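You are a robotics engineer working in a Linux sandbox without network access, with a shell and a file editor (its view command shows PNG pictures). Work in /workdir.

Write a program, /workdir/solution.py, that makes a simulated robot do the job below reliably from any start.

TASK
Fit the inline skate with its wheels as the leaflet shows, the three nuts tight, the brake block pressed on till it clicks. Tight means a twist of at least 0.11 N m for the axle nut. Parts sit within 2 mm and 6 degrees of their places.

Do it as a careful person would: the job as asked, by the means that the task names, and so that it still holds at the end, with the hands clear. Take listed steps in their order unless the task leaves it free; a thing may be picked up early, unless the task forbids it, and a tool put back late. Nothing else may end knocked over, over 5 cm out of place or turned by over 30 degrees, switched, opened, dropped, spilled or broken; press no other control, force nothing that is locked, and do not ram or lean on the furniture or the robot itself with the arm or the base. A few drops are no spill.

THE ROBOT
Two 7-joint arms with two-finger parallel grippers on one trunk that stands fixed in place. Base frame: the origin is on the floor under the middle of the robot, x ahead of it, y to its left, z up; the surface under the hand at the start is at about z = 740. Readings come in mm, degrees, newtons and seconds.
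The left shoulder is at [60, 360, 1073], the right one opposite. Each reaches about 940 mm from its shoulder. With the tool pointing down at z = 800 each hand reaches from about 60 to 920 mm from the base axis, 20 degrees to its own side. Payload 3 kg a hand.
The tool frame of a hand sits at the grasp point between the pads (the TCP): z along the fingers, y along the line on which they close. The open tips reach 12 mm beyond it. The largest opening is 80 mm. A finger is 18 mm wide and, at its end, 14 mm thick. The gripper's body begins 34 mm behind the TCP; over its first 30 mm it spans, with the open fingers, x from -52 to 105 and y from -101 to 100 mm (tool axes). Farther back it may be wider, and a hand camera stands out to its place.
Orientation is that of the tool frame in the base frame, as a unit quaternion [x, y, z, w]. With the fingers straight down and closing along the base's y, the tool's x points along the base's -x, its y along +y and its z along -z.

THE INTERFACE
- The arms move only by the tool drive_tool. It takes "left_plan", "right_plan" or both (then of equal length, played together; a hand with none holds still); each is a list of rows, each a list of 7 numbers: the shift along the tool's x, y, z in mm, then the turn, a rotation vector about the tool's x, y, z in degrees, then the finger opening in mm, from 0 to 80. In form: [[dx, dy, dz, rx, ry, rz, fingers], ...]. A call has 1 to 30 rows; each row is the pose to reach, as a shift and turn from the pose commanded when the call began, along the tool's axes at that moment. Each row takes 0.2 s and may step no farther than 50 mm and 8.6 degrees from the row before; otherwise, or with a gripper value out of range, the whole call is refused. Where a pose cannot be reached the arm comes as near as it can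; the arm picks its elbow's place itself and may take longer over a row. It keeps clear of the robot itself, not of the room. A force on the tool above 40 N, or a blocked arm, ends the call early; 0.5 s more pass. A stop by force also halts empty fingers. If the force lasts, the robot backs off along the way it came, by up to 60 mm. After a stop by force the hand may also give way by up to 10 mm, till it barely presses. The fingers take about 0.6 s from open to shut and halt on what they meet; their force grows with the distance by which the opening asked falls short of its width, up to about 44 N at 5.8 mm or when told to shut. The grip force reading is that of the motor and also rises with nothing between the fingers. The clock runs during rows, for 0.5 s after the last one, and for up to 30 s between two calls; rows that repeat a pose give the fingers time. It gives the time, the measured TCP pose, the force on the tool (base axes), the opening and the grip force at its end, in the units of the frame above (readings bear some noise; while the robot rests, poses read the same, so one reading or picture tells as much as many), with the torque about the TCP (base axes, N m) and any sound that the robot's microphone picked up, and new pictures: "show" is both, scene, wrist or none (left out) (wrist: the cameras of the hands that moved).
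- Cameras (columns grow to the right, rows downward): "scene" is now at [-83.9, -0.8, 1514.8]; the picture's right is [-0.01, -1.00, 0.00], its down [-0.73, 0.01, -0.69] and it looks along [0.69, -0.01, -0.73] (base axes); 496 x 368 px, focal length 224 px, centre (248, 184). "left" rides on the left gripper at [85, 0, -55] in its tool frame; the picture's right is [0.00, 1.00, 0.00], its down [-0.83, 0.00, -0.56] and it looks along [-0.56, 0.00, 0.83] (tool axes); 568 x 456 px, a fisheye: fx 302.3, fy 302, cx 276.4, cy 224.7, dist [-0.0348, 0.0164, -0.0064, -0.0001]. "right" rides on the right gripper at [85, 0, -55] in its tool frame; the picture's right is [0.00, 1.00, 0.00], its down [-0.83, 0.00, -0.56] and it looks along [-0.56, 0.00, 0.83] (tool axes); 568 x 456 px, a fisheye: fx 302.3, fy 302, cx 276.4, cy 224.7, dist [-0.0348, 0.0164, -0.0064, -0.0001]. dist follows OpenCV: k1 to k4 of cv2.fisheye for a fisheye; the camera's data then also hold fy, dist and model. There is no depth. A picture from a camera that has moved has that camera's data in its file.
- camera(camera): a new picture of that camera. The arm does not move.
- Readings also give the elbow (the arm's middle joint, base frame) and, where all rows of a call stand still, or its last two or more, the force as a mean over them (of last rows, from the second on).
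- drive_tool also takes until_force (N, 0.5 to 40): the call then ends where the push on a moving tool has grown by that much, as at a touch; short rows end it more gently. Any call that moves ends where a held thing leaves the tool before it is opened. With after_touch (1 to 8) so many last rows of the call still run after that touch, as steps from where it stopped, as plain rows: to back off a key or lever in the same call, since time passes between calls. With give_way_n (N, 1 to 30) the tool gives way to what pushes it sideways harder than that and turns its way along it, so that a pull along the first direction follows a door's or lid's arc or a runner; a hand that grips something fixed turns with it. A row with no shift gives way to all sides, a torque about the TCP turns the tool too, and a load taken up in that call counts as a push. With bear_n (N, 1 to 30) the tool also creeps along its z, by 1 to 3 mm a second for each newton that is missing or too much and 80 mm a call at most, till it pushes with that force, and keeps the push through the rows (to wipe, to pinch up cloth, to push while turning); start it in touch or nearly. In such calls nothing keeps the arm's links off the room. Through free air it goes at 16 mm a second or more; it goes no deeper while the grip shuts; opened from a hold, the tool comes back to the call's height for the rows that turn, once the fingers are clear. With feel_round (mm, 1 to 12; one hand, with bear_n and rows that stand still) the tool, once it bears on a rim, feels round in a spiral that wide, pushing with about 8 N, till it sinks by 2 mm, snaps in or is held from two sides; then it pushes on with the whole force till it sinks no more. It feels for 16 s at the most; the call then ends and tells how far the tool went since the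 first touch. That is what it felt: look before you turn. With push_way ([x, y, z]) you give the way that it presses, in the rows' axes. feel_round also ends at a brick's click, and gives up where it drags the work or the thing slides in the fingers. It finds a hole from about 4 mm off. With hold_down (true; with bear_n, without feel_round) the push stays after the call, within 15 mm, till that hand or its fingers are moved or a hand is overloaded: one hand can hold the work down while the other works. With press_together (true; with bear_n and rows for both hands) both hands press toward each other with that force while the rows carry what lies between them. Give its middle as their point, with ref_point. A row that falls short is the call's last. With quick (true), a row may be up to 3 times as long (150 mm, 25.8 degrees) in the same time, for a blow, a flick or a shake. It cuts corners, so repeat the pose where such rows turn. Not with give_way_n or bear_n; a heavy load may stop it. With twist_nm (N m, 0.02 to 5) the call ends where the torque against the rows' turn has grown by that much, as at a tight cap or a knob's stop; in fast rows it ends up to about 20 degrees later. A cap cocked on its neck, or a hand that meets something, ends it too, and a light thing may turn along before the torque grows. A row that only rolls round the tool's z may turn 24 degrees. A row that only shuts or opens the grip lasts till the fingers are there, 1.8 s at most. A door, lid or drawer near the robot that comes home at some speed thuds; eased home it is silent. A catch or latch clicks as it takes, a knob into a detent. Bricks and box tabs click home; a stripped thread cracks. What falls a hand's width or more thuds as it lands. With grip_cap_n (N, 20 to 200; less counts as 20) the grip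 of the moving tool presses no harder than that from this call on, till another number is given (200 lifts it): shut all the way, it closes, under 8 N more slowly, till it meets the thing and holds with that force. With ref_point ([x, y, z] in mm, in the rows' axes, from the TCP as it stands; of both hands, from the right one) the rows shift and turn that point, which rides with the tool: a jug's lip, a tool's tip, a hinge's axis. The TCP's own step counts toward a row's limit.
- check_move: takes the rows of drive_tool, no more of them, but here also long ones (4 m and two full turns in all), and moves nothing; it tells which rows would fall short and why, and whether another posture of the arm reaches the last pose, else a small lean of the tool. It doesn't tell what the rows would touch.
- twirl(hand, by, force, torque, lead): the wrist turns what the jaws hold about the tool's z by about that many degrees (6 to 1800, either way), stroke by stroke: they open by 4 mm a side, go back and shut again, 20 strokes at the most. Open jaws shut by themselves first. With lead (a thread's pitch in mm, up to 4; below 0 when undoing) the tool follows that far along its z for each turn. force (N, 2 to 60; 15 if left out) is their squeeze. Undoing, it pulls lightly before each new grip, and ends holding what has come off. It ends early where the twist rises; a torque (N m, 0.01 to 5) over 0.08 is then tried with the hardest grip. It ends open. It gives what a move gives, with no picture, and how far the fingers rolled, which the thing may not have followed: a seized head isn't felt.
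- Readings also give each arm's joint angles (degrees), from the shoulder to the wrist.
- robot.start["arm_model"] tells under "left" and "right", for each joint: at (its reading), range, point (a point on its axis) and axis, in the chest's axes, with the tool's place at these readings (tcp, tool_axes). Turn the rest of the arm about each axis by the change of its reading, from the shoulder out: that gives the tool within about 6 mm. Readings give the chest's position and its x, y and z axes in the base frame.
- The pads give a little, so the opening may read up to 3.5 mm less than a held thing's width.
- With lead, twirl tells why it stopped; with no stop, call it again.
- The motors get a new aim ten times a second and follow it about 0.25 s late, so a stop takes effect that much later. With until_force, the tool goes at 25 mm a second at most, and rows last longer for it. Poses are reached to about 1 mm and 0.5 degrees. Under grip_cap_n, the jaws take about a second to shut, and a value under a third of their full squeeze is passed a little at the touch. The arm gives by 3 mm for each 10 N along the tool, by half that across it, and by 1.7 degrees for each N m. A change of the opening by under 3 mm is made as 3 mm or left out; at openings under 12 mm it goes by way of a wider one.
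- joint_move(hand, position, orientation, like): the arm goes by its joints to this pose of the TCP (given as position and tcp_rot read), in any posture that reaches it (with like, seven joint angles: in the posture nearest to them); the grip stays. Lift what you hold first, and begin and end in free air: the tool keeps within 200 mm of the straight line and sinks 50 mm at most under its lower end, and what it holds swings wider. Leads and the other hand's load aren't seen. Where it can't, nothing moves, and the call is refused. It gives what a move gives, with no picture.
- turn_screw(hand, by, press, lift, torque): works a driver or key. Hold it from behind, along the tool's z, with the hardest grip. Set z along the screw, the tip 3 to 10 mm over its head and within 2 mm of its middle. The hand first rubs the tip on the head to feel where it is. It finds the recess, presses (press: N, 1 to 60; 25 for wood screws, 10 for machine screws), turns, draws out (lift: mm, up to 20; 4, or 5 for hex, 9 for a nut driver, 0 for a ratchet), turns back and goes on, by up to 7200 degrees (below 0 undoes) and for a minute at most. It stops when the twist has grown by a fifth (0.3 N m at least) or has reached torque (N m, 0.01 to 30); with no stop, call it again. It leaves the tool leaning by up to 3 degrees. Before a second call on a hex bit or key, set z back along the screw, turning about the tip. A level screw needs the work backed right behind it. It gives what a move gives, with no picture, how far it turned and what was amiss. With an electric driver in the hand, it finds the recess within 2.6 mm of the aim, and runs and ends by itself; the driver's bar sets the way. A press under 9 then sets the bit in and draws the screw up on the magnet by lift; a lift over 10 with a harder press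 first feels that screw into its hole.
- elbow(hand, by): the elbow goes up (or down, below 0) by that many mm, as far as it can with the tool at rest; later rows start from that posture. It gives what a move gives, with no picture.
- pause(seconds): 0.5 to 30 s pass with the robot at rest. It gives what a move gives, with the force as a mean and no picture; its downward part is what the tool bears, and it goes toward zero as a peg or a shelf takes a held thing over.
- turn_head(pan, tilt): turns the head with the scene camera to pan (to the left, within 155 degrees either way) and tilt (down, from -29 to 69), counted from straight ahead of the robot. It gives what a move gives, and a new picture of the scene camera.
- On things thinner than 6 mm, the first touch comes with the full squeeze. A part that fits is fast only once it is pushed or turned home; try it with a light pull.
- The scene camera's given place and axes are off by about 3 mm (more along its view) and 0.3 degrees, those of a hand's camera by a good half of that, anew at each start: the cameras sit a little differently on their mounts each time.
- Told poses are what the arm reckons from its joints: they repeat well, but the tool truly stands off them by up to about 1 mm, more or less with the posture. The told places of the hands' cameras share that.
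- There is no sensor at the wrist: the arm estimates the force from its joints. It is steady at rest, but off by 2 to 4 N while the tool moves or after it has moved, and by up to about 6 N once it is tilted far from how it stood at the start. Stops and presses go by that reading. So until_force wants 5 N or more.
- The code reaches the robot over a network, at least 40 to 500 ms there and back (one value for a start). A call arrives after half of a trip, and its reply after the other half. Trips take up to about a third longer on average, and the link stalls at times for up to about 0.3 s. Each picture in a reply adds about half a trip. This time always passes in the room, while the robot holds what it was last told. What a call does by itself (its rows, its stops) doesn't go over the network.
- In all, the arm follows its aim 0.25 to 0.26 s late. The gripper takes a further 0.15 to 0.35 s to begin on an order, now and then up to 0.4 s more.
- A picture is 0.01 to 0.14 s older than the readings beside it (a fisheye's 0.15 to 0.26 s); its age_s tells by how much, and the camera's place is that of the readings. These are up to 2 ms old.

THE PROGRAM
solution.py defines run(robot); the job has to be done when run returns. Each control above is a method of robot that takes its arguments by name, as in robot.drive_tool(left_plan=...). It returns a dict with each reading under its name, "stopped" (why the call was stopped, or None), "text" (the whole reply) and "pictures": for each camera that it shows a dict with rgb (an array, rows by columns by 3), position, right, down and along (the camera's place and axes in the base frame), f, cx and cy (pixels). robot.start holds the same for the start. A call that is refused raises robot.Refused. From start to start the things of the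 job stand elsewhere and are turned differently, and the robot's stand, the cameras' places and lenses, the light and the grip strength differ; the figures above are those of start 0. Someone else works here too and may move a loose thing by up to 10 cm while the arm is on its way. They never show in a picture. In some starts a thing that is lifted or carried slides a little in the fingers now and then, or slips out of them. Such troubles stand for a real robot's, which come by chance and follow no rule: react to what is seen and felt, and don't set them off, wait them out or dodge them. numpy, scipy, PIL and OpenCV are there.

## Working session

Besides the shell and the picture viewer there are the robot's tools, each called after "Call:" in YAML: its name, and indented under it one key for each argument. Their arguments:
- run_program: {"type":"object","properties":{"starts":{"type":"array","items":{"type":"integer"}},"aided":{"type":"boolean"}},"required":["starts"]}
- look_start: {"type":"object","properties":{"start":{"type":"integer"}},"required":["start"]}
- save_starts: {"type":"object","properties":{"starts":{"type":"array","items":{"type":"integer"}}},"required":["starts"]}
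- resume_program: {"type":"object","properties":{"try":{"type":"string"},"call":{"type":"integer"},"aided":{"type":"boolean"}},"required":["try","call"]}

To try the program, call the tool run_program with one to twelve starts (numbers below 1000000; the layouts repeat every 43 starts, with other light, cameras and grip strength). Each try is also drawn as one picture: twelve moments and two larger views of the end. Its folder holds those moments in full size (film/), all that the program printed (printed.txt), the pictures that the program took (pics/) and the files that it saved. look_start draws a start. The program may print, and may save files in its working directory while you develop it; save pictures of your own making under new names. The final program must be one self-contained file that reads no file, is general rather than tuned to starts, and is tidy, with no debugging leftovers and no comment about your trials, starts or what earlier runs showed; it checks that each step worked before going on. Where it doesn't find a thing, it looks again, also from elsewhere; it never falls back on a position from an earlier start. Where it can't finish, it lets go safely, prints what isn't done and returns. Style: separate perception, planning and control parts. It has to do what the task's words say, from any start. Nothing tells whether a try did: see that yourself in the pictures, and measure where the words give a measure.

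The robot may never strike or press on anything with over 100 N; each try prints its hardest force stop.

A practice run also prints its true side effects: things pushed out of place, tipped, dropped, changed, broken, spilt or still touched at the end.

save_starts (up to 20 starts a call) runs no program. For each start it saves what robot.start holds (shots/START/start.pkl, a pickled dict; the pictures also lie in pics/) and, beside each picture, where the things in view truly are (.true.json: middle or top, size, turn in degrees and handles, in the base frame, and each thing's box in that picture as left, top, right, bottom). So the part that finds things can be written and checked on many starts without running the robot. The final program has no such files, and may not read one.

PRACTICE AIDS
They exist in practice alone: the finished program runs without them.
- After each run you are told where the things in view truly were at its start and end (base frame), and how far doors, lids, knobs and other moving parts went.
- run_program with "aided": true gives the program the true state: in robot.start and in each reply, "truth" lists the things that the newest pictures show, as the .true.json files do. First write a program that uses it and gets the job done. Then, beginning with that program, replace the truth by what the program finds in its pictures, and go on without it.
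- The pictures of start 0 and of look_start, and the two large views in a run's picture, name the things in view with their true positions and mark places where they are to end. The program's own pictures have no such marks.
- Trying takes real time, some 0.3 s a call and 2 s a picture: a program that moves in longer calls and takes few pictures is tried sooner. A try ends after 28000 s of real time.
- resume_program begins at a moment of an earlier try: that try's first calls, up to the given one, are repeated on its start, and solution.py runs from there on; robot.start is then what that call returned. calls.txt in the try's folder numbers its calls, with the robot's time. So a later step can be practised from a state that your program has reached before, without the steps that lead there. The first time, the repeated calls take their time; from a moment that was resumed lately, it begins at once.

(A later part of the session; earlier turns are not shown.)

```bash
cd /workdir && cat src/f_plan.py
```

```text
# ---------------------------------------------------------------------------------------------
# Planning
# ---------------------------------------------------------------------------------------------

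EXACT_REACH, ROUGH_REACH = 12.0, 5.0    # reach to spare for fitting, and for merely moving parts
PARKING = vec(430.0, 480.0, 1000.0)
YAWS = np.arange(0, 180, 15)
PLATE_HOLDS = (0, 25, -25, 48, -48)     # where along its length the plate may be held
HASTY_ROOM = 5.0                        # a hand that passes anything more closely feels its way
ASIDES = (0.0, -5.0, 5.0)               # how far off the middle of the pads a round part may be held
ROOMY = 4.5                             # a grasp that leaves less room may well fail
OFF_CENTRE_COST, MOVE_COST, DRAG_COST = 12.0, 70.0, 200.0
PRESS_PITCHES, PRESS_YAWS = (0, 18, 32, -25, -38), range(-75, 166, 15)      # yaws count toward the other arm's side
PRESS_ROOMS = (1.0, -6.0)               # the obstacles are drawn large, so a hand may try where they leave no room
LANE = vec(42, -175, 50), vec(42, 200, 50)      # parts are carried along here, in front of the skate


def shoulder_of(side):
    return SHOULDER * vec(1, SIDES[side], 1)


def parking_of(side):
    return Pose(PARKING * vec(1, SIDES[side], 1), facing_down())


def wrist_yaw(side, yaw):
    """Of the two yaws at which the fingers close along one line, the one that suits an arm's wrist."""
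    lowest = EASY_YAW[side] / 2 - 90
    return (yaw - lowest) % 180 + lowest


def reach_to_spare(side, tool):
    """How much farther an arm could stretch with its tool at this pose."""
    wrist = tool.to_local(shoulder_of(side)) + WRIST_BACK * UP
    return ARM_LENGTH - np.hypot(wrist[2], np.hypot(wrist[0], wrist[1]) - WRIST_OFFSET)


def elbow_swing(side, tool, elbow):
    """By how many degrees an elbow has swung out from above the line between shoulder and wrist."""
    line = tool.to_world(-WRIST_BACK * UP) - shoulder_of(side)
    aside = np.cross(UP, line)
    above = np.cross(line, aside) / np.linalg.norm(line)
    return abs(np.degrees(np.arctan2(*np.array([aside, above]) @ (elbow - shoulder_of(side)))))


def finger_points(opening, sections=FINGER_SECTIONS):
    return np.array([(x, side * (opening / 2 + y), z) for z, half, span in sections
                     for x in (-half, 0.0, half) for y in span for side in (-1, 1)])


def body_points(kind):
    """Points on the rims of a part, in its own frame."""
    return np.vstack([circle(kind.width / 2, z, 12) + vec(y=y) for z in (-kind.height / 2, kind.height / 2)
                      for y in np.linspace(-kind.length / 2, kind.length / 2, 1 + int(kind.length / 20))])


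@dataclass(frozen=True, eq=False)
class Load:
    """A part in a hand."""
    kind: Kind
    pose: Pose              # in the tool's frame
    width: float            # what the opening reads on it


def hand_points(opening, load=None):
    if load is None:
        return np.vstack([HAND_BODY, finger_points(opening)])
    return np.vstack([HAND_BODY, finger_points(load.width), load.pose.to_world(body_points(load.kind))])


@dataclass(eq=False)
class Post:
    """An axle or the brake stud, with the steps that are done on it."""
    name: str
    tip: Pose
    bare: Shape
    done: list = field(default_factory=list)

    def shape(self):
        """What shows of it now."""
        shape = self.bare
        for step in self.done:
            shape = AXLE_OVER_PLATE if step is PLATE_STEP else shape + step.kind.shape.raised(step.seat)
        return shape

    def height_of(self, point):
        return point[2] - self.tip.position[2]

    def point_at(self, height):
        return self.tip.to_world(height * UP)

    def proud(self, step, tool_height):
        """How far above its seat a part stands, from the height of a tool whose fingertips rest on it."""
        return tool_height - TIP - step.kind.height / 2 - self.point_at(step.seat)[2]


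class Site:
    """Where the kit is, what still lies about, and what a hand has to keep clear of."""

    def __init__(self, kit):
        self.kit = kit
        self.things = [Thing(kind, kit.compose(Pose(place))) for kind, place in PEGGED + [(PLATE, PLATE_REST)]]
        self.axles = [Post(name, kit.compose(Pose(tip, SKATE_LEAN)), AXLE) for name, tip in AXLE_TIPS.items()]
        self.stud = Post('brake stud', kit.compose(Pose(STUD_TIP, SKATE_LEAN)), STUD)
        self.leaflet, self.leaflet_play = kit.compose(LEAFLET_STAND), LEAFLET_PLAY
        self.failed_grasps = []
        self.doubts = []        # places where a part seemed to lie, but could not be taken

    def of_kind(self, kind):
        return [thing for thing in self.things if thing.kind is kind]

    def doubt(self, thing):
        self.things.remove(thing)
        self.doubts.append(thing.pose.position)

    def without(self, thing):
        """The site as it will be once a thing has left its place."""
        site = copy(self)
        site.things = [other for other in self.things if other is not thing]
        return site

    def failures_near(self, tool):
        return sum(tool.is_near(failed, 8.0, 12.0) for failed in self.failed_grasps)

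    def failures_on(self, thing):
        reach = thing.kind.width + thing.kind.length / 2
        return sum(apart(failed.position, thing.pose.position) < reach for failed in self.failed_grasps)

    def is_in_lane(self, thing):
        return LANE[0][1] < self.kit.to_local(thing.pose.position)[1] < LANE[1][1]

    def side_of(self, point):
        return 'left' if self.kit.to_local(point)[1] > 20 else 'right'

    @staticmethod
    def inside(places, box, margin=0.0):
        x, y = places[..., 0], places[..., 1]
        return (box[0] - margin < x) & (x < box[1] + margin) & (box[2] - margin < y) & (y < box[3] + margin)

    def may_hold_parts(self, places):
        """Which places of the kit's frame are not taken by the skate, a known part or what stands about."""
        points = self.kit.to_world(places)
        taken = [self.inside(places, box) for box in SKATE + BASKET] + [self.from_leaflet(points) < 0]
        if self.doubts:
            taken.append(sum(np.linalg.norm((points - doubt)[..., :2], axis=-1) < 15 for doubt in self.doubts) > 1)
        for thing in self.things:
            x, y, _ = thing.pose.to_local(points).transpose(2, 0, 1)
            taken.append(np.hypot(x, np.maximum(np.abs(y) - thing.kind.length / 2, 0)) < thing.kind.width / 2 + 3)
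        return ~np.any(taken, axis=0)

    def from_leaflet(self, points):
        """How far some points lie from the leaflet and the room behind it."""
        x, y, z = np.moveaxis(self.leaflet.to_local(points), -1, 0)
        return np.max([-x - LEAFLET_MARGIN, np.abs(y) - LEAFLET_WIDTH / 2 - self.leaflet_play,
                       z - LEAFLET_LENGTH - LEAFLET_MARGIN], axis=0)

    def floor_under(self, places, margin=3.0):
        """The height of the table, or of the board grown by a margin, at places of the kit's frame."""
        return np.where(self.inside(places, BOARD, margin), 0.0, -BOARD_THICKNESS)

    def height_over_floor(self, points, margin=3.0):
        """How far the lowest of some points lies above the board or the table."""
        places = self.kit.to_local(points)
        return np.min(places[:, 2] - self.floor_under(places, margin))

    def obstacles(self, without=None, overhanging=True):
        """Columns in the kit's frame: middle x and y, half sizes, corner radius and height."""
        columns = [((x0 + x1) / 2, (y0 + y1) / 2, (x1 - x0) / 2, (y1 - y0) / 2, 0, height)
                   for x0, x1, y0, y1, height in SKATE + RAILS + BASKET]
        columns += [(x, y, 0, 0, 5, 14) for x, y in PEGS
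                    if without is None or apart(self.kit.to_local(without.pose.position), (x, y)) > 4]
        posts = self.axles + [self.stud]
        columns += [(x, y, 0, 0, 9, z) for x, y, z in self.kit.to_local([post.tip.position for post in posts])]
        fitted = [Thing(step.kind, Pose(post.point_at(step.seat), self.kit.rotation)) for post in posts
                  for step in post.done if overhanging and (step is not PLATE_STEP or post is self.axles[0])]
        for thing in self.things + fitted:
            if thing is not without:
                top = self.kit.to_local(thing.pose.to_world(body_points(thing.kind)))[:, 2].max()
                for y in np.linspace(-0.5, 0.5, 1 + int(thing.kind.length / 20)) * thing.kind.length:
                    x, y, _ = self.kit.to_local(thing.pose.to_world(vec(y=y)))
                    columns.append((x, y, 0, 0, thing.kind.width / 2, top))
        return np.array(columns, float)

    def clearance(self, points, obstacles):
        """The least distance from some points to the obstacles; below zero inside one."""
        places = self.kit.to_local(points)[:, None]
        beyond = np.abs(places[..., :2] - obstacles[:, :2]) - obstacles[:, 2:4]
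        beside = np.linalg.norm(np.maximum(beyond, 0), axis=-1) + np.minimum(beyond.max(axis=-1), 0) - obstacles[:, 4]
        above = places[..., 2] - obstacles[:, 5]
        distances = np.where((beside > 0) & (above > 0), np.hypot(beside, above), np.maximum(beside, above))
        return min(distances.min(), self.from_leaflet(points).min())


def plan_route(site, start, goal, points):
    """Waypoints that take the points of a hand to a goal over the top of everything in the way."""
    obstacles = site.obstacles()
    wanted = np.clip(site.clearance(goal.to_world(points), obstacles) - 1, 3.0, 12.0)
    routes = []
    for height in np.arange(min(start.position[2], goal.position[2]), site.kit.position[2] + 175, 12.0):
        first, last = (pose.raised_to(max(height, pose.position[2])) for pose in (start, goal))
        room = min(site.clearance(pose.to_world(points), obstacles) for pose in [first] + between(first, last, 12, 8))
        routes.append((min(room, wanted), -height, [first, last, goal]))
        if room >= wanted:
            break
    return max(routes, key=lambda route: route[:2])[2] if routes else [goal]


def plan_viewpoint(site, side, tool, points):
    """The pose nearest to a wanted one that an arm reaches with its hand clear."""
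    obstacles = site.obstacles()
    inward = at_height(shoulder_of(side) - tool.position, 0.0)
    for _ in range(60):
        if reach_to_spare(side, tool) < ROUGH_REACH:
            tool = tool.shifted(4 * inward / np.linalg.norm(inward))
        elif site.clearance(tool.to_world(points), obstacles) < 8:
            tool = tool.shifted(site.kit.rotation.apply(vec(-2, 0, 4)))
        else:
            break
    return tool


def plan_lane(site, side, start, goal, load):
    """Waypoints that take a load round the front of the skate rather than over the boot."""
    ends = np.clip(site.kit.to_local([start.position, goal.position]), *LANE)
    if apart(start.position, goal.position) < 90 or np.allclose(*ends):
        return []
    return [plan_viewpoint(site, side, Pose(place, goal.rotation), hand_points(0.0, load))
            for place in site.kit.to_world(ends)]


def plan_hover(site, tool, points, least, thing=None):
    """The pose, at least so far above another, down to which a hand can come without feeling its way."""
    obstacles, hand = site.obstacles(without=thing), tool.to_world(points)
    tight = [height for height in least + np.arange(0.0, 90.0, 4.0)
             if site.clearance(hand + height * UP, obstacles) < HASTY_ROOM]
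    return tool.shifted(UP * max([least] + [height + 4 for height in tight]))


def squared_up(side, load, yaw):
    """The tool's rotation that holds a load level and, if it is long, turned to a yaw."""
    if not load.kind.length:
        return facing_down(yaw)
    return min((turn('z', yaw + half_turn) * load.pose.rotation.inv() for half_turn in (0, 180)),
               key=lambda rotation: abs(heading_of(rotation) - EASY_YAW[side]))


def over_tip(side, load, tip, gap):
    """The tool's pose that holds a load with this gap over the tip of a post."""
    rotation = squared_up(side, load, tip.yaw)
    return Pose(tip.to_world((load.kind.height / 2 + gap) * UP) - rotation.apply(load.pose.position), rotation)


def plan_views(site, side, target, rotation, offsets, points):
    """Poses from which to look at a target. An offset's y counts toward the arm's own side."""
    heading = turn('z', heading_of(rotation))
    own_side = np.sign(heading.inv().apply(shoulder_of(side) - target)[1])
    for offset in offsets:
        yield plan_viewpoint(site, side, Pose(target + heading.apply(vec(1, own_side, 1) * offset), rotation), points)


def plan_free_spot(site):
    """A pose with the fingertips on the left half of the board, as far from everything as need be."""
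    obstacles, points = site.obstacles(), hand_points(20.0)
    spots = [Pose(site.kit.to_world(vec(x, y, TIP)), facing_down(site.kit.yaw))
             for y in range(140, 410, 20) for x in range(-20, 120, 20)]
    return max(spots, key=lambda spot: min(site.clearance(spot.to_world(points), obstacles), 14.0))


@dataclass(frozen=True, eq=False)
class Grasp:
    side: str
    tool: Pose
    opening: float
    room: float
    cost: float
    exact: bool = False         # whether the part can go from this grasp straight onto the skate
    release: float = 0.0        # the pitch at which it comes nearest to standing upright
    from_floor: bool = False    # whether the part is so flat that the fingertips must touch down first
    drag: np.ndarray = None     # if the fingertips only rest on the part: the shift by which they slide it

    @property
    def viewing(self):
        """The rotation from which to look at the part: the grasp's own, unless that leans back or is for a drag."""
        heading = heading_of(self.tool.rotation)
        leans_back = turn('z', -heading).apply(self.tool.axis)[0] < -0.05
        return facing_down(wrist_yaw(self.side, heading)) if leans_back or self.drag is not None else self.tool.rotation


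def grasp_rotations(site, thing, side):
    """The ways for an arm to hold a thing: a rotation, whether it is exact, the release pitch and a cost."""
    tilt, axis = thing.pose.tilt, thing.pose.axis
    if thing.kind.length:
        for roll in (7.0 * SIDES[side], 0.0) if tilt < LEVEL else ():      # a roll lifts the hand over the boot
            yield turn('z', wrist_yaw(side, thing.pose.yaw + 90)) * turn('x', roll) * facing_down(), True, 0.0, 0.0
        return
    yaws, level = wrist_yaw(side, YAWS + site.kit.yaw), tilt < LEVEL
    for yaw, pitch in product(yaws, PITCHES):       # these move it just as it lies
        cost = 0.03 * abs(yaw - site.kit.yaw) + 0.1 * abs(pitch) + (0 if level else MOVE_COST)
        yield facing_down(yaw, pitch), level and pitch == 0, pitch, cost
    if level:
        return
    if tilt < 170:
        yaws = wrist_yaw(side, np.degrees(np.arctan2(axis[1], axis[0])) + np.array([0, -8, 8]))
    for yaw in yaws:
        lean = np.degrees(np.arctan2(turn('z', -yaw).apply(axis)[0], axis[2]))
        for pitch in PITCHES:
            for swing in (lean, lean - 360 * np.sign(lean)):
                release = np.clip(pitch + swing, min(PITCHES), max(PITCHES))
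                left_over = abs(pitch + swing - release)
                cost = 0.5 * left_over + 0.05 * abs(pitch) + 0.03 * abs(yaw - site.kit.yaw)
                yield facing_down(yaw, pitch), False, release, cost


def leading_edge(rotation):
    """The middle of the fingertips' lowest edge, in the tool's frame."""
    return vec(-FINGER_SECTIONS[0][1] * np.sign(rotation.apply(vec(1.0))[2].round(2)), 0, TIP)


def grasp_poses(thing, rotation):
    """Where the tool may go to hold a thing: its pose, the point of the pads that has to reach down, and a cost."""
    kind, middle = thing.kind, thing.pose.position
    if kind.is_flat and thing.pose.tilt < LEVEL:
        corner = leading_edge(rotation)
        for along in PLATE_HOLDS if kind.length else (0.0,):
            place = thing.pose.to_world(vec(0, along, kind.grip - TIP))
            yield Pose(place - rotation.apply(corner), rotation), corner, 0.5 * max(0.0, abs(along) - 30)
    else:
        for aside in ASIDES:
            held = vec(aside, 0, kind.grip if thing.pose.tilt < LEVEL else 5.0)
            yield Pose(middle - rotation.apply(held), rotation), vec(aside, 0, TIP), OFF_CENTRE_COST * bool(aside)


def plan_grasp(site, thing, fitter):
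    """The best grasp on a thing that the arm on the fitter's side is to fit, or None."""
    kind, obstacles, best = thing.kind, site.obstacles(without=thing), None
    floor = min(0.0, site.height_over_floor(thing.pose.to_world(body_points(kind))))
    caution = 1 + site.failures_on(thing)
    ways = [(side, *way) for side in SIDES for way in grasp_rotations(site, thing, side)]
    for side, rotation, exact, release, turn_cost in sorted(ways, key=lambda way: way[-1]):
        if best and turn_cost > best.cost:
            break
        for (wanted, pad, hold_cost), play in product(grasp_poses(thing, rotation), (14, 8)):
            opening = kind.width + play
            gap = site.height_over_floor(wanted.to_world(finger_points(opening, FINGER_SECTIONS[:1]))) - floor
            tool = wanted.shifted(UP * max(0.0, 1.0 - gap))
            spare = reach_to_spare(side, tool)
            highest_pad = tool.to_world(pad)[2] + 0.5 * kind.width * abs(rotation.apply(vec(y=1))[2])
            if spare < ROUGH_REACH or highest_pad > thing.pose.position[2] + max(kind.height / 2 - 3, 0.5):
                continue
            room = min(site.clearance(tool.to_world(hand_points(opening)), obstacles),
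                       site.height_over_floor(tool.to_world(HAND_BODY)))
            direct = exact and pad[0] == 0 and side == fitter and spare > EXACT_REACH
            cost = (turn_cost + hold_cost + 0.5 * (14 - play) + 20 * site.failures_near(tool)
                    + caution * (2.0 * max(0.0, 8 - room) + 10 * max(0.0, 2 - room))
                    + 20 / spare + (0 if direct else 25 + 5 * (side != site.side_of(tool.position))))
            if room > -1.0 and (best is None or cost < best.cost):
                best = Grasp(side, tool, opening, room, cost, direct, release, gap < 1 and kind.is_flat)
    return best


def plan_presses(site, thing, obstacles):
    """The ways to rest shut fingertips on a thing, the best first: pairs of a place along it and a grasp."""
    kind, points, presses = thing.kind, hand_points(0.0), []
    top = UP * (come_to_rest(site, kind, thing.pose).position[2] - site.kit.position[2])
    places = np.unique(np.linspace(-0.4, 0.4, 9) * kind.length)
    for along, aside, side, pitch, yaw in product(
            places, [vec(), *circle(0.3 * kind.width, 0, 4)], SIDES, PRESS_PITCHES, PRESS_YAWS):
        spot = thing.pose.to_world(vec(y=along)) + site.kit.rotation.apply(aside) + top
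        rotation = facing_down(site.kit.yaw - SIDES[side] * yaw, pitch)
        tool = Pose(spot - rotation.apply(leading_edge(rotation)), rotation)
        if reach_to_spare(side, tool) > EXACT_REACH:
            room = site.clearance(tool.to_world(points), obstacles)
            cost = (4.0 * max(0.0, 6 - room) + 0.1 * abs(pitch) + 0.02 * abs(yaw) + 4 * aside.any()
                    + 3 * (side != site.side_of(spot)) + site.failures_near(tool) * 20)
            presses.append((along, Grasp(side, tool, kind.width + 14, room, cost)))
    return sorted(presses, key=lambda press: press[1].cost)


def plan_drag(site, thing, fitter):
    """A way to slide a thing that no hand can get round to where one can, or None."""
    kind, obstacles, on_floor = thing.kind, site.obstacles(thing), site.obstacles(thing, overhanging=False)
    body, points = thing.pose.to_world(body_points(kind)), hand_points(0.0)
    tightest = np.clip(site.clearance(body, on_floor), -3.0, 0.0) - 2.5     # what is dragged swings past what it grazes
    angles = list(range(0, 360, 15)) + [along + off for along in (90, 270) for off in (-3, 3, -6, 6) if kind.length]
    presses = plan_presses(site, thing, obstacles)
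    for least, distance, angle in product(PRESS_ROOMS, np.arange(20, 70 + 1.2 * kind.length, 20), angles):
        way = turn('z', site.kit.yaw + angle).apply(vec(1.0))
        shifts = np.arange(0, distance + 1, 10)[:, None] * way
        end = come_to_rest(site, kind, thing.pose.shifted(shifts[-1]))
        if (not site.inside(site.kit.to_local(end.position), BOARD, -6.0)
                or site.clearance(end.to_world(body_points(kind)), on_floor) < -1
                or any(site.clearance(body + shift, on_floor) < tightest for shift in shifts[1:])):
            continue
        ahead = 0.4 * kind.length * way @ thing.pose.rotation.apply(vec(y=1.0))
        press = next((press for along, press in presses if press.room > least and abs(along - ahead) < 9
                      and reach_to_spare(press.side, press.tool.shifted(shifts[-1])) > EXACT_REACH
                      and all(site.clearance(press.tool.to_world(points) + shift, obstacles) > least
                              for shift in shifts[1:])), None)
        grasp = press and plan_grasp(site.without(thing), Thing(kind, end), fitter)
        if grasp and grasp.room > ROOMY:
            return replace(press, cost=DRAG_COST + distance, drag=shifts[-1])
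    return None


def plan_taking(site, thing, fitter):
    """The way to go at a thing, or None. Where there is little room, grasps and drags are tried in turn."""
    grasp = plan_grasp(site, thing, fitter)
    if grasp is None or grasp.room < ROOMY and site.failures_on(thing) % 2:
        return plan_drag(site, thing, fitter) or grasp
    return grasp


def plan_set_down(site, side, start, load, pitch, fitter):
    """A pose that puts a load on a free place of the board where the fitter can take it, or None."""
    kind, obstacles, options = load.kind, site.obstacles(), []
    empty, loaded = hand_points(kind.width + 14), hand_points(0.0, load)
    if kind.length:
        rotations = [squared_up(side, load, site.kit.yaw)]
        again = [facing_down(wrist_yaw(fitter, site.kit.yaw + 90))]
    else:
        rotations = [facing_down(wrist_yaw(side, site.kit.yaw + yaw), pitch) for yaw in (0, -30, 30, -55, 55, 90)]
        is_awkward = abs(pitch) > 35 or Pose(vec(), rotations[0] * load.pose.rotation).tilt > 45
        again = [facing_down(site.kit.yaw + yaw) for yaw in ((0, 90) if is_awkward else (0,))]
    margin = max(kind.width / 2 - 5, 20)
    places = [site.kit.compose(Pose(vec(x, y, kind.height / 2))) for x in np.arange(BOARD[0] + margin, 230, 20)
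              for y in np.arange(-390 + kind.length / 2, 400 - kind.length / 2, 20)]
    for place in sorted(places, key=lambda place: apart(place.position, start.position)):
        regrasps = [Pose(place.position + UP * kind.grip, rotation) for rotation in again]
        if reach_to_spare(fitter, regrasps[0]) < EXACT_REACH + 18:
            continue
        room = min(*(site.clearance(regrasp.to_world(empty), obstacles) for regrasp in regrasps),
                   site.clearance(place.to_world(body_points(kind)), obstacles) - (0 if kind.length else 8))
        for rotation in rotations if room > 3 else ():
            tool = Pose(place.position - rotation.apply(load.pose.position), rotation)
            tool = tool.shifted(-UP * site.height_over_floor(tool.to_world(loaded)))
            if reach_to_spare(side, tool) > EXACT_REACH:
                least = min(room, site.clearance(tool.to_world(empty), obstacles))
                options.append((least, tool))
                if least > 12:
                    return tool
    return max(options, key=lambda option: option[0], default=(0, None))[1]


def come_to_rest(site, kind, pose):
    """How a part will lie once it is let go on the board at this pose."""
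    tilt = 90 * round(pose.tilt / 90)
    way = np.degrees(np.arctan2(pose.axis[1], pose.axis[0])) if tilt == 90 else pose.yaw
    height = (kind.width if tilt == 90 else kind.height) / 2
    return Pose(at_height(pose.position, site.kit.position[2] + height), turn('z', way) * turn('y', tilt))


def choose_fitter(site, kind, post):
    """The arm that is to fit a part: the one on the parts' side, if it reaches the post."""
    over_post = Pose(post.point_at(10.0), facing_down(site.kit.yaw))
    near = [site.side_of(thing.pose.position) for thing in site.of_kind(kind)]
    return max(SIDES, key=lambda side: (min(reach_to_spare(side, over_post), EXACT_REACH), near.count(side)))
```

```bash
cd /workdir && cat src/e_detect.py src/c_view.py
```

```text
@dataclass(frozen=True, eq=False)
class Thing:
    """A part that still lies about."""
    kind: Kind
    pose: Pose


def colour_response(views, kind, points, cell):
    """How much each point of a grid looks like a patch of a kind's colour, and at which turn of the patch."""
    inner, outer = kind.patch
    span = cell * int((outer + 12 + kind.length / 2) / cell)
    offsets = grid((-span, span + 1, -span, span + 1), cell)
    best, turns = np.zeros(points.shape[:2]), np.zeros(points.shape[:2])
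    for view in views:
        way = view.camera.position - points
        seen = view.sees(points) & (way[..., 2] > 0.55 * np.linalg.norm(way, axis=-1))
        match = seen * view.sample(view.colour_match(kind), view.project(points))
        for angle in range(-90, 90, 6) if kind.length else (0,):
            x, y, _ = Pose(vec(), turn('z', angle)).to_local(offsets).transpose(2, 0, 1)
            radius = np.hypot(x, np.maximum(np.abs(y) - kind.length / 2, 0))
            patch, border = (inner <= radius) & (radius <= outer), np.abs(radius - outer - 8) <= 3
            inside, *beside = (cv2.filter2D(match, -1, mask / mask.sum()) for mask in [patch] + [
                border & side for side in (x > 0, x < 0, y > kind.length / 2, y < -kind.length / 2)])
            response = inside - np.max(beside, axis=0)
            turns = np.where(response > best, angle, turns)
            best = np.maximum(best, response)
    return best, turns


def colour_share(views, kind, pose):
    """How much of a part at this pose has the colour of its kind."""
    ring = circle(np.mean(kind.patch), 0.0, 12)
    points = pose.to_world(np.vstack([ring + vec(y=share * kind.length) for share in (-0.3, 0.3)]))
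    shares = [view.sample(view.colour_match(kind), view.project(points))[view.sees(points)] for view in views]
    return np.concatenate(shares + [[0.0]]).mean()


def find_kit(view):
    """The kit's frame, from the pattern of the six red bearings in one view, or None."""
    marks = np.array([place for kind, place in PEGGED if kind is BEARING])
    middle, board, cell = marks.mean(axis=0), TABLE_HEIGHT + BOARD_THICKNESS, 1.5
    points = at_height(view.camera.position, board) + grid((-300, 400, -350, 350), cell, middle[2] + 3.5)
    response, _ = colour_response([view], BEARING, points, cell)
    response = np.minimum(ndimage.maximum_filter(response, 3), 0.5) + 0.2 * response
    best, frame = 0.0, None
    for yaw in range(-40, 41, 2):
        shifts = np.round(turn('z', yaw).apply(marks - middle)[:, :2] / cell).astype(int)
        score = np.mean([np.roll(response, -shift, axis=(0, 1)) for shift in shifts], axis=0)
        if score.max() > best:
            best = score.max()
            found = points[np.unravel_index(score.argmax(), score.shape)]
            frame = Pose(at_height(found - turn('z', yaw).apply(middle), board), turn('z', yaw))
    if frame is None:
        return None

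    def supports(place):
        return np.array([locate([view], kind.shape, Pose(place.to_world(mark)), 3.0).support for kind, mark in PEGGED])

    one_peg_off = [frame.shifted(frame.rotation.apply(vec(x, y))) for x, y in ((60, 0), (-60, 0), (0, 65), (0, -65))]
    seen = supports(frame)
    is_best = all(seen.sum() > supports(other).sum() for other in one_peg_off)
    return frame if is_best and np.sum(seen[:len(marks)] > 0.3) >= 5 else None


def find_leaflet(view, kit):
    """The leaflet's frame in a picture of the head's camera, or None."""
    stand = kit.compose(LEAFLET_STAND)
    best = max((locate([view], LEAFLET, Pose(stand.position, turn('z', yaw) * stand.rotation), LEAFLET_PLAY, spin=2.0)
                for yaw in range(-9, 10, 3)), key=lambda fit: fit.support)
    return best.pose if best.support > 0.45 else None


def block_is_reversed(views, pose):
    """Whether the dark hole of the brake block shows at the other end than this pose would have it."""
    evidence = 0.0
    for view, end in product(views, (-1, 1)):
        middle, face = (pose.to_world(circle(radius, end * BLOCK.height / 2, 12)) for radius in (2.0, 10.0))
        way = view.camera.position - middle[0]
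        if end * way @ pose.axis > 0.4 * np.linalg.norm(way) and view.sees(middle).all():
            dark, light = (np.median(view.sample(view.rgb, view.project(ring))) + 6 for ring in (middle, face))
            evidence += end * (np.log(light / dark) - 0.45)
    return evidence > 0


def recognise(views, kind, guess, reach, rise):
    """Finds a part near a guess, whichever way it lies. It has to show in every view."""
    def tried(rotation, slack, limit=np.inf):
        lowest, was_lowest = (each.apply(body_points(kind))[:, 2].min() for each in (rotation, guess.rotation))
        resting = Pose(guess.position + UP * (was_lowest - lowest), rotation)
        fit = locate(views, kind.shape, resting, min(reach, limit), rise, slack, slack)
        if fit.pose.tilt > 90 and not kind.has_top:
            fit = replace(fit, pose=Pose(fit.pose.position, fit.pose.rotation * turn('x', 180)))
        return fit

    def merit(fit):
        leans = LEVEL < fit.pose.tilt < 180 - LEVEL
        return (fit.support - 0.3 - 0.06 * leans) * fit.runs

    fits = [tried(turn('z', guess.yaw) if kind.length else Rotation.identity(), 3.0 if kind.length else 0.0)]
    if kind.has_top:
        fits.append(tried(turn('x', 180), 0.0))
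    if kind.length:
        leaning = [tried(turn('z', guess.yaw) * turn(axis, sign * lean), 4.0)
                   for axis, lean in (('y', 16), ('y', 28), ('x', 7)) for sign in (-1, 1)]
        fits += [fit for fit in leaning if fit.support > CLEAR_SUPPORT]
    else:
        fits.append(tried(guess.rotation, 8.0))
        is_there = any(colour_share([view], kind, guess) > 0.2 for view in views)
        if is_there and max(fit.support for fit in fits) < CLEAR_SUPPORT:
            leans = (15, 30) + (() if kind.is_flat else (65, 90)) + ((150,) if kind.has_top else ())
            fits += [tried(turn('z', way) * turn('y', lean), 8.0, 5.0) for lean in leans for way in range(0, 360, 30)]
    best = max(fits, key=merit)
    if kind is BLOCK and block_is_reversed(views, best.pose):
        best = replace(best, pose=Pose(best.pose.position, best.pose.rotation * turn('x', 180)))
    if best.pose.tilt < LEVEL:
        level = Pose(best.pose.position, turn('z', best.pose.yaw))
        best = refine(views, kind.shape, level, (1, 1, 1, 0, 0, 1.0 if kind.length else 0))
    single = [refine([view], kind.shape, best.pose, (0.5, 0.5, 0.5, 0, 0, 0)) for view in views]
    return best if all(fit.support > 0.2 or fit.runs < 12 for fit in single) else Fit(best.pose)


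def locate_load(views, kind, tool, held):
    """Finds a held part near a pose in the tool's frame. It may have slid, and a long one may have tipped."""
    slack, leans, enough = (1.0, range(-12, 13, 3), 0.65) if kind.length else (0.0, (0,), FAINT_SUPPORT)
    pads = held.position[2] * UP
    guesses = [tool.compose(Pose(pads, turn('y', lean))).compose(held.shifted(-pads)) for lean in leans]
    fits = []
    for reach, rise in ((2.5, slack), (10.0, 2.0 + 2 * slack)):
        fits += [locate(views, kind.shape, guess, reach, rise, slack, slack) for guess in guesses]
        best = max(fits, key=lambda fit: fit.support)
        if best.support > enough:
            break
    return best


def measure_post(views, post, reach):
    """Corrects the place of a post's tip if the views bear it out. Returns their support."""
    fit = locate(views, post.shape(), post.tip, reach, 1.5, 0.3)
    if fit.support > 0.3:
        post.tip = Pose(fit.pose.position, post.tip.rotation)
    return fit.support


def detect(views, kind, site, wanted):
    """Up to so many parts of a kind, not yet known to the site, that the views show."""
    cell = 3.0 if kind.length else 1.5
    places = grid(SEARCH_AREA, cell, kind.height / 2 + 3)
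    places[..., 2] += site.floor_under(places)
    response, turns = colour_response(views, kind, site.kit.to_world(places), cell)
    response[~site.may_hold_parts(places)] = 0
    peaks = (response == ndimage.maximum_filter(response, int(1.2 * kind.width / cell))) & (response > 0.2)
    fits = []

    def is_new(pose):
        return all(apart(pose.position, other.pose.position) > 0.7 * kind.width for other in fits + site.of_kind(kind))

    for index in sorted(zip(*np.nonzero(peaks)), key=lambda index: -response[index])[:wanted + 5]:
        guess = site.kit.compose(Pose(places[index], turn('z', turns[index])))
        near = sorted((view for view in views if view.sees(guess.position[None])[0]),
                      key=lambda view: apart(view.camera.position, guess.position))[:3]
        if len(near) < 2 or not is_new(guess):
            continue
        fit = recognise(near, kind, guess, 7.0, 6.0)
        gap = site.height_over_floor(fit.pose.to_world(body_points(kind)), margin=-6.0)
        if (fit.support > FAINT_SUPPORT and -6 < gap < 14 and is_new(fit.pose)
                and site.inside(site.kit.to_local(fit.pose.position), SEARCH_AREA)
                and colour_share(near, kind, fit.pose) > 0.3):
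            fits.append(replace(fit, pose=fit.pose.shifted(-gap * UP)) if gap < 6 else fit)
        if sum(fit.support > CLEAR_SUPPORT for fit in fits) == wanted:
            break
    return [Thing(kind, fit.pose) for fit in sorted(fits, key=lambda fit: -fit.support)[:wanted]]


# ---------------------------------------------------------------------------------------------
# Perception
# ---------------------------------------------------------------------------------------------

EDGE_FLOOR = 2.0            # grey levels a pixel: weaker gradients count as grain
RUN_PIXELS = 7.0            # the length of one run of an outline
CLEAR_SUPPORT, FAINT_SUPPORT = 0.55, 0.36
LEVEL = 4.0                 # a part that leans by less counts as level
SEARCH_AREA = (-75, 420, -520, 520)


class View:
    """One picture of a hand's camera, with the pose and the opening that the hand had."""

    def __init__(self, picture, tool, opening, mount):
        self.picture, self.tool, self.opening = picture, tool, opening
        self.camera = tool.compose(mount)
        self.focal = np.array([picture['f'], picture['fy']])
        self.centre = np.array([picture['cx'], picture['cy']])
        self.rgb = picture['rgb'].astype(np.float32)

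    def remounted(self, mount):
        """The same picture, for a camera that sits on the hand as given."""
        view = copy(self)
        view.camera = self.tool.compose(mount)
        return view

    def carried_to(self, tool):
        """The same picture, as it would show a held part with the hand at another pose."""
        view = copy(self)
        view.tool, view.camera = tool, tool.compose(self.tool.relative(self.camera))
        return view

    def project(self, points):
        local = self.camera.to_local(points)
        across = np.maximum(np.hypot(local[..., 0], local[..., 1]), 1e-9)
        angle = np.arctan2(across, local[..., 2])
        k1, k2, k3, k4 = self.picture['dist']
        square = angle * angle
        radius = angle * (1 + square * (k1 + square * (k2 + square * (k3 + square * k4))))
        return self.centre + self.focal * local[..., :2] * (radius / across)[..., None]

    @staticmethod
    def sample(image, pixels):
        """The values of an image at pixel places of any array shape."""
        flat = pixels.reshape(-1, 2).astype(np.float32)
        count = len(flat)
        padded = np.pad(flat, ((0, -count % 1024 + 1024), (0, 0))).reshape(-1, 1024, 2)
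        values = cv2.remap(image, padded, None, cv2.INTER_LINEAR)
        return values.reshape(padded.shape[0] * 1024, -1)[:count].reshape(
            pixels.shape[:-1] + image.shape[2:])

    def sees(self, points):
        """Which points fall in the picture, clear of the hand itself."""
        return self.sample(self.open_sight, self.project(points)) > 0.99

    @cached_property
    def open_sight(self):
        rows, columns = self.rgb.shape[:2]
        mask = np.zeros((rows, columns), np.uint8)
        cv2.circle(mask, tuple(int(v) for v in self.centre), LENS_RADIUS, 1, -1)
        palm = PALM_ROW - PALM_BEND * (np.arange(columns) - self.centre[0]) ** 2
        mask[np.arange(rows)[:, None] > palm] = mask[:3] = mask[:, :3] = mask[:, -3:] = 0
        for side in (-1, 1):
            corners = [self.project(self.tool.to_world(
                [(x, side * (self.opening / 2 + y), z) for x in (-half, half) for y in span]))
                for z, half, span in FINGER_SECTIONS]
            for lower, upper in zip(corners, corners[1:]):
                hull = cv2.convexHull(np.vstack([lower, upper]).round().astype(np.int32))
                cv2.fillConvexPoly(mask, hull, 0)
        return cv2.erode(mask, np.ones((3, 3), np.uint8)).astype(np.float32)

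    @cached_property
    def slopes(self):
        """The gradients of brightness and of two colour differences, by their local strength."""
        red, green, blue = cv2.split(cv2.GaussianBlur(self.rgb, (0, 0), 0.7))
        channels = cv2.merge([(red + 2 * green + blue) / 4, 1.5 * (red - green), green - blue])
        along_u = cv2.Sobel(channels, cv2.CV_32F, 1, 0) / 8
        along_v = cv2.Sobel(channels, cv2.CV_32F, 0, 1) / 8
        energy = cv2.GaussianBlur((along_u ** 2 + along_v ** 2).sum(axis=2), (0, 0), 3.0)
        scale = 1 / np.sqrt(energy + EDGE_FLOOR ** 2)[..., None]
        return along_u * scale, along_v * scale

    @cached_property
    def tints(self):
        """Redness, yellowness and brightness of each pixel, as logarithms against the bare board."""
        smooth = cv2.GaussianBlur(self.rgb, (0, 0), 0.7)
        red, green, blue = np.log(smooth + 6).transpose(2, 0, 1)
        tints = np.dstack([red - green, green - blue, green])
        exposed = (smooth[..., 0] < 247) | (smooth[..., 1] < 175)
        below = at_height(self.tool.position, TABLE_HEIGHT) + grid((-150, 150, -150, 150), 6.0)
        pixels = self.project(below[self.sees(below) & (below[..., 0] > TABLE_FRONT)])
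        samples = self.sample(np.where(exposed[..., None], tints, 0.0), pixels)
        wood = samples[(np.abs(samples - WOOD_TINT) < WOOD_SPREAD).all(axis=1)]
        reference = np.median(wood, axis=0) if len(wood) > 60 else WOOD_TINT
        return np.where(exposed[..., None], tints - reference, 0.0).astype(np.float32)

    def colour_match(self, kind):
        return kind.colour(*self.tints.transpose(2, 0, 1)).astype(np.float32)

    def edge_strength(self, pixels, normals):
        """How strongly runs of pixels (last but one axis) lie on an edge with these normals."""
        along_u, along_v = (self.sample(slope, pixels) for slope in self.slopes)
        across = along_u * normals[..., :1] + along_v * normals[..., 1:]
        return np.linalg.norm(across.mean(axis=-2), axis=-1)


class HeadView(View):
    """One picture of the head's camera."""

    def __init__(self, picture):
        axes = np.column_stack([picture['right'], picture['down'], picture['along']])
        camera = Pose(np.array(picture['position'], float), Rotation.from_matrix(axes))
        super().__init__({'fy': picture['f'], **picture}, camera, 0.0, Pose(vec()))
        self.open_sight = np.ones(self.rgb.shape[:2], np.float32)

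    def project(self, points):
        local = self.camera.to_local(points)
        return self.centre + self.focal * local[..., :2] / local[..., 2:]


def hidden_by_drums(points, eye, drums):
    """Which points are hidden from the eye by the drums of a shape, all in the shape's frame."""
    way = eye - points
    rise = np.where(np.abs(way[..., 2]) < 1e-6, 1e-6, way[..., 2])
    nearest = -(points[..., :2] * way[..., :2]).sum(-1) / ((way[..., :2] ** 2).sum(-1) + 1e-9)
    hidden = np.zeros(points.shape[:-1], bool)
    for radius, bottom, top in drums:
        ends = np.sort([(z - points[..., 2]) / rise for z in (bottom + 0.1, top - 0.1)], axis=0)
        first, last = np.maximum(ends[0], 0.0), np.minimum(ends[1], 1.0)
        closest = points + way * np.clip(nearest, first, np.maximum(first, last))[..., None]
        hidden |= (first < last) & (np.hypot(closest[..., 0], closest[..., 1]) < radius - 0.1)
    return hidden


def outline(shape, eye, run_length):
    """The edges of a shape that show from the eye, cut into runs of four points."""
    bearing = np.arctan2(eye[1], eye[0])
    curves = []
    for radius, z, *offset in shape.rings:
        count = 4 * int(np.clip(2 * np.pi * radius / run_length, 8, 40))
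        angle = bearing + (np.arange(count) + 0.5) * 2 * np.pi / count
        ring = np.column_stack([radius * np.cos(angle), radius * np.sin(angle), np.full(count, z)])
        curves.append(ring + vec(*offset))
    lines = list(shape.lines)
    for radius, bottom, top in shape.drums:
        if top - bottom > 3 and np.hypot(*eye[:2]) > 2 * radius:
            for side in (-1, 1):
                angle = bearing + side * np.arccos(radius / np.hypot(*eye[:2]))
                foot = radius * vec(np.cos(angle), np.sin(angle))
                lines.append((foot + UP * (bottom + 0.5), foot + UP * (top - 0.5)))
    for start, end in np.array(lines, float):
        way = (end - start) / np.linalg.norm(end - start)
        seen = np.linalg.norm(np.cross(end - start, eye - start)) / np.linalg.norm(eye - start)
        count = 4 * int(np.clip(round(seen / run_length), 1, 24))
        curves.append(np.linspace(start + 0.2 * way, end - 0.2 * way, count))
    runs = np.vstack(curves).reshape(-1, 4, 3)
    return runs[~hidden_by_drums(runs, eye, shape.drums + shape.covers).any(axis=1)]


class Trace:
    """The outline that a shape would have in one view."""

    def __init__(self, view, shape, pose):
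        eye = pose.to_local(view.camera.position)
        runs = outline(shape, eye, RUN_PIXELS * np.linalg.norm(eye) / view.focal[0])
        self.view = view
        self.runs = runs[view.sees(pose.to_world(runs)).all(axis=1)]
        tangents = np.gradient(view.project(pose.to_world(self.runs)), axis=1)
        normals = np.stack([-tangents[..., 1], tangents[..., 0]], axis=-1)
        self.normals = normals / (np.linalg.norm(normals, axis=-1, keepdims=True) + 1e-9)

    def pixels(self, pose):
        return self.view.project(pose.to_world(self.runs))

    def scores(self, pose, shifts):
        """The summed edge strength for each shift of the pose."""
        pixels = self.view.project(pose.to_world(self.runs) + shifts[:, None, None])
        return self.view.edge_strength(pixels, self.normals).sum(axis=1)

    def offsets(self, pose):
        """For each run: how many pixels beside it the nearest edge lies, and how clear that is."""
        steps = np.arange(-2.5, 2.6, 0.5)
        pixels = self.pixels(pose) + steps[:, None, None, None] * self.normals
        profile = self.view.edge_strength(pixels, self.normals)
        before, middle, after = profile[:-2], profile[1:-1], profile[2:]
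        peaks = np.where((middle > before) & (middle >= after), middle, 0.0)
        best = np.argmax(peaks * np.exp(-steps[1:-1, None] ** 2 / 6), axis=0), np.arange(len(self.runs))
        bend = np.minimum(before[best] - 2 * middle[best] + after[best], -1e-6)
        fraction = np.clip((before[best] - after[best]) / (2 * bend), -0.5, 0.5)
        return steps[1:-1][best[0]] + 0.5 * fraction, np.clip((peaks[best] - 0.25) / 0.5, 0.0, 1.0)


@dataclass(frozen=True)
class Fit:
    """A pose found in pictures."""
    pose: Pose
    support: float = 0.0    # the share of the outline that lies on edges
    runs: int = 0           # how many runs of outline were in sight


def nudged(pose, change):
    """A pose shifted along, and then turned about, the base's axes."""
    return Pose(pose.position + change[:3], Rotation.from_rotvec(change[3:], degrees=True) * pose.rotation)


def best_shift(views, shape, pose, reach, rise=0.0):
    """The pose within reach sideways and within rise in height whose outline meets most edges."""
    traces = [Trace(view, shape, pose) for view in views]
    step = max(0.5, 1.6 * min(np.linalg.norm(view.camera.position - pose.position) / view.focal[0]
                              for view in views))
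    level, upright = (np.arange(-round(span / step), round(span / step) + 1) * step for span in (reach, rise))
    shifts = np.stack(np.meshgrid(level, level, upright), axis=-1).reshape(-1, 3)
    shifts = shifts[np.hypot(shifts[:, 0], shifts[:, 1]) <= reach + step / 2]
    batches = np.array_split(shifts, 1 + len(shifts) // 200)
    scores = [sum(trace.scores(pose, batch) for trace in traces) for batch in batches]
    return pose.shifted(shifts[np.argmax(np.concatenate(scores))])


def refine(views, shape, pose, freedom):
    """Draws a shape's outline onto the nearest edges in all views.

    freedom tells how far the pose may well be off: three shifts and three turns.
    """
    freedom = np.maximum(np.array(freedom, float), 1e-6)
    change = np.zeros(6)
    for width in (1.2, 0.8, 0.6, 0.6):
        current = nudged(pose, change)
        traces = [trace for trace in (Trace(view, shape, current) for view in views) if len(trace.runs)]
        if not traces:
            return Fit(pose)
        offsets, clarity = (np.concatenate(values) for values in zip(*(t.offsets(current) for t in traces)))
        slopes = np.column_stack([np.concatenate([
            ((t.pixels(nudged(pose, change + 0.1 * unit)) - t.pixels(current)) * t.normals).sum(-1).mean(-1)
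            for t in traces]) / 0.1 for unit in np.eye(6)])
        step = np.zeros(6)
        for _ in range(4):
            misses = offsets - slopes @ step
            weights = clarity / (1 + (misses / width) ** 2) ** 2
            normal = slopes.T @ (slopes * weights[:, None]) + np.diag(freedom ** -2)
            step = np.linalg.solve(normal, slopes.T @ (weights * offsets) - change / freedom ** 2)
        change += step
    support = np.sum(clarity * np.exp(-(misses / 0.9) ** 2)) / max(len(misses), 12)
    return Fit(nudged(pose, change), float(support), len(misses))


def locate(views, shape, guess, reach, rise=0.0, tilt=0.0, spin=0.0):
    """Finds a shape near a guess of its pose."""
    start = best_shift(views, shape, guess, reach, rise)
    return refine(views, shape, start, (3.0, 3.0, min(rise, 3.0), tilt, tilt, spin))
```

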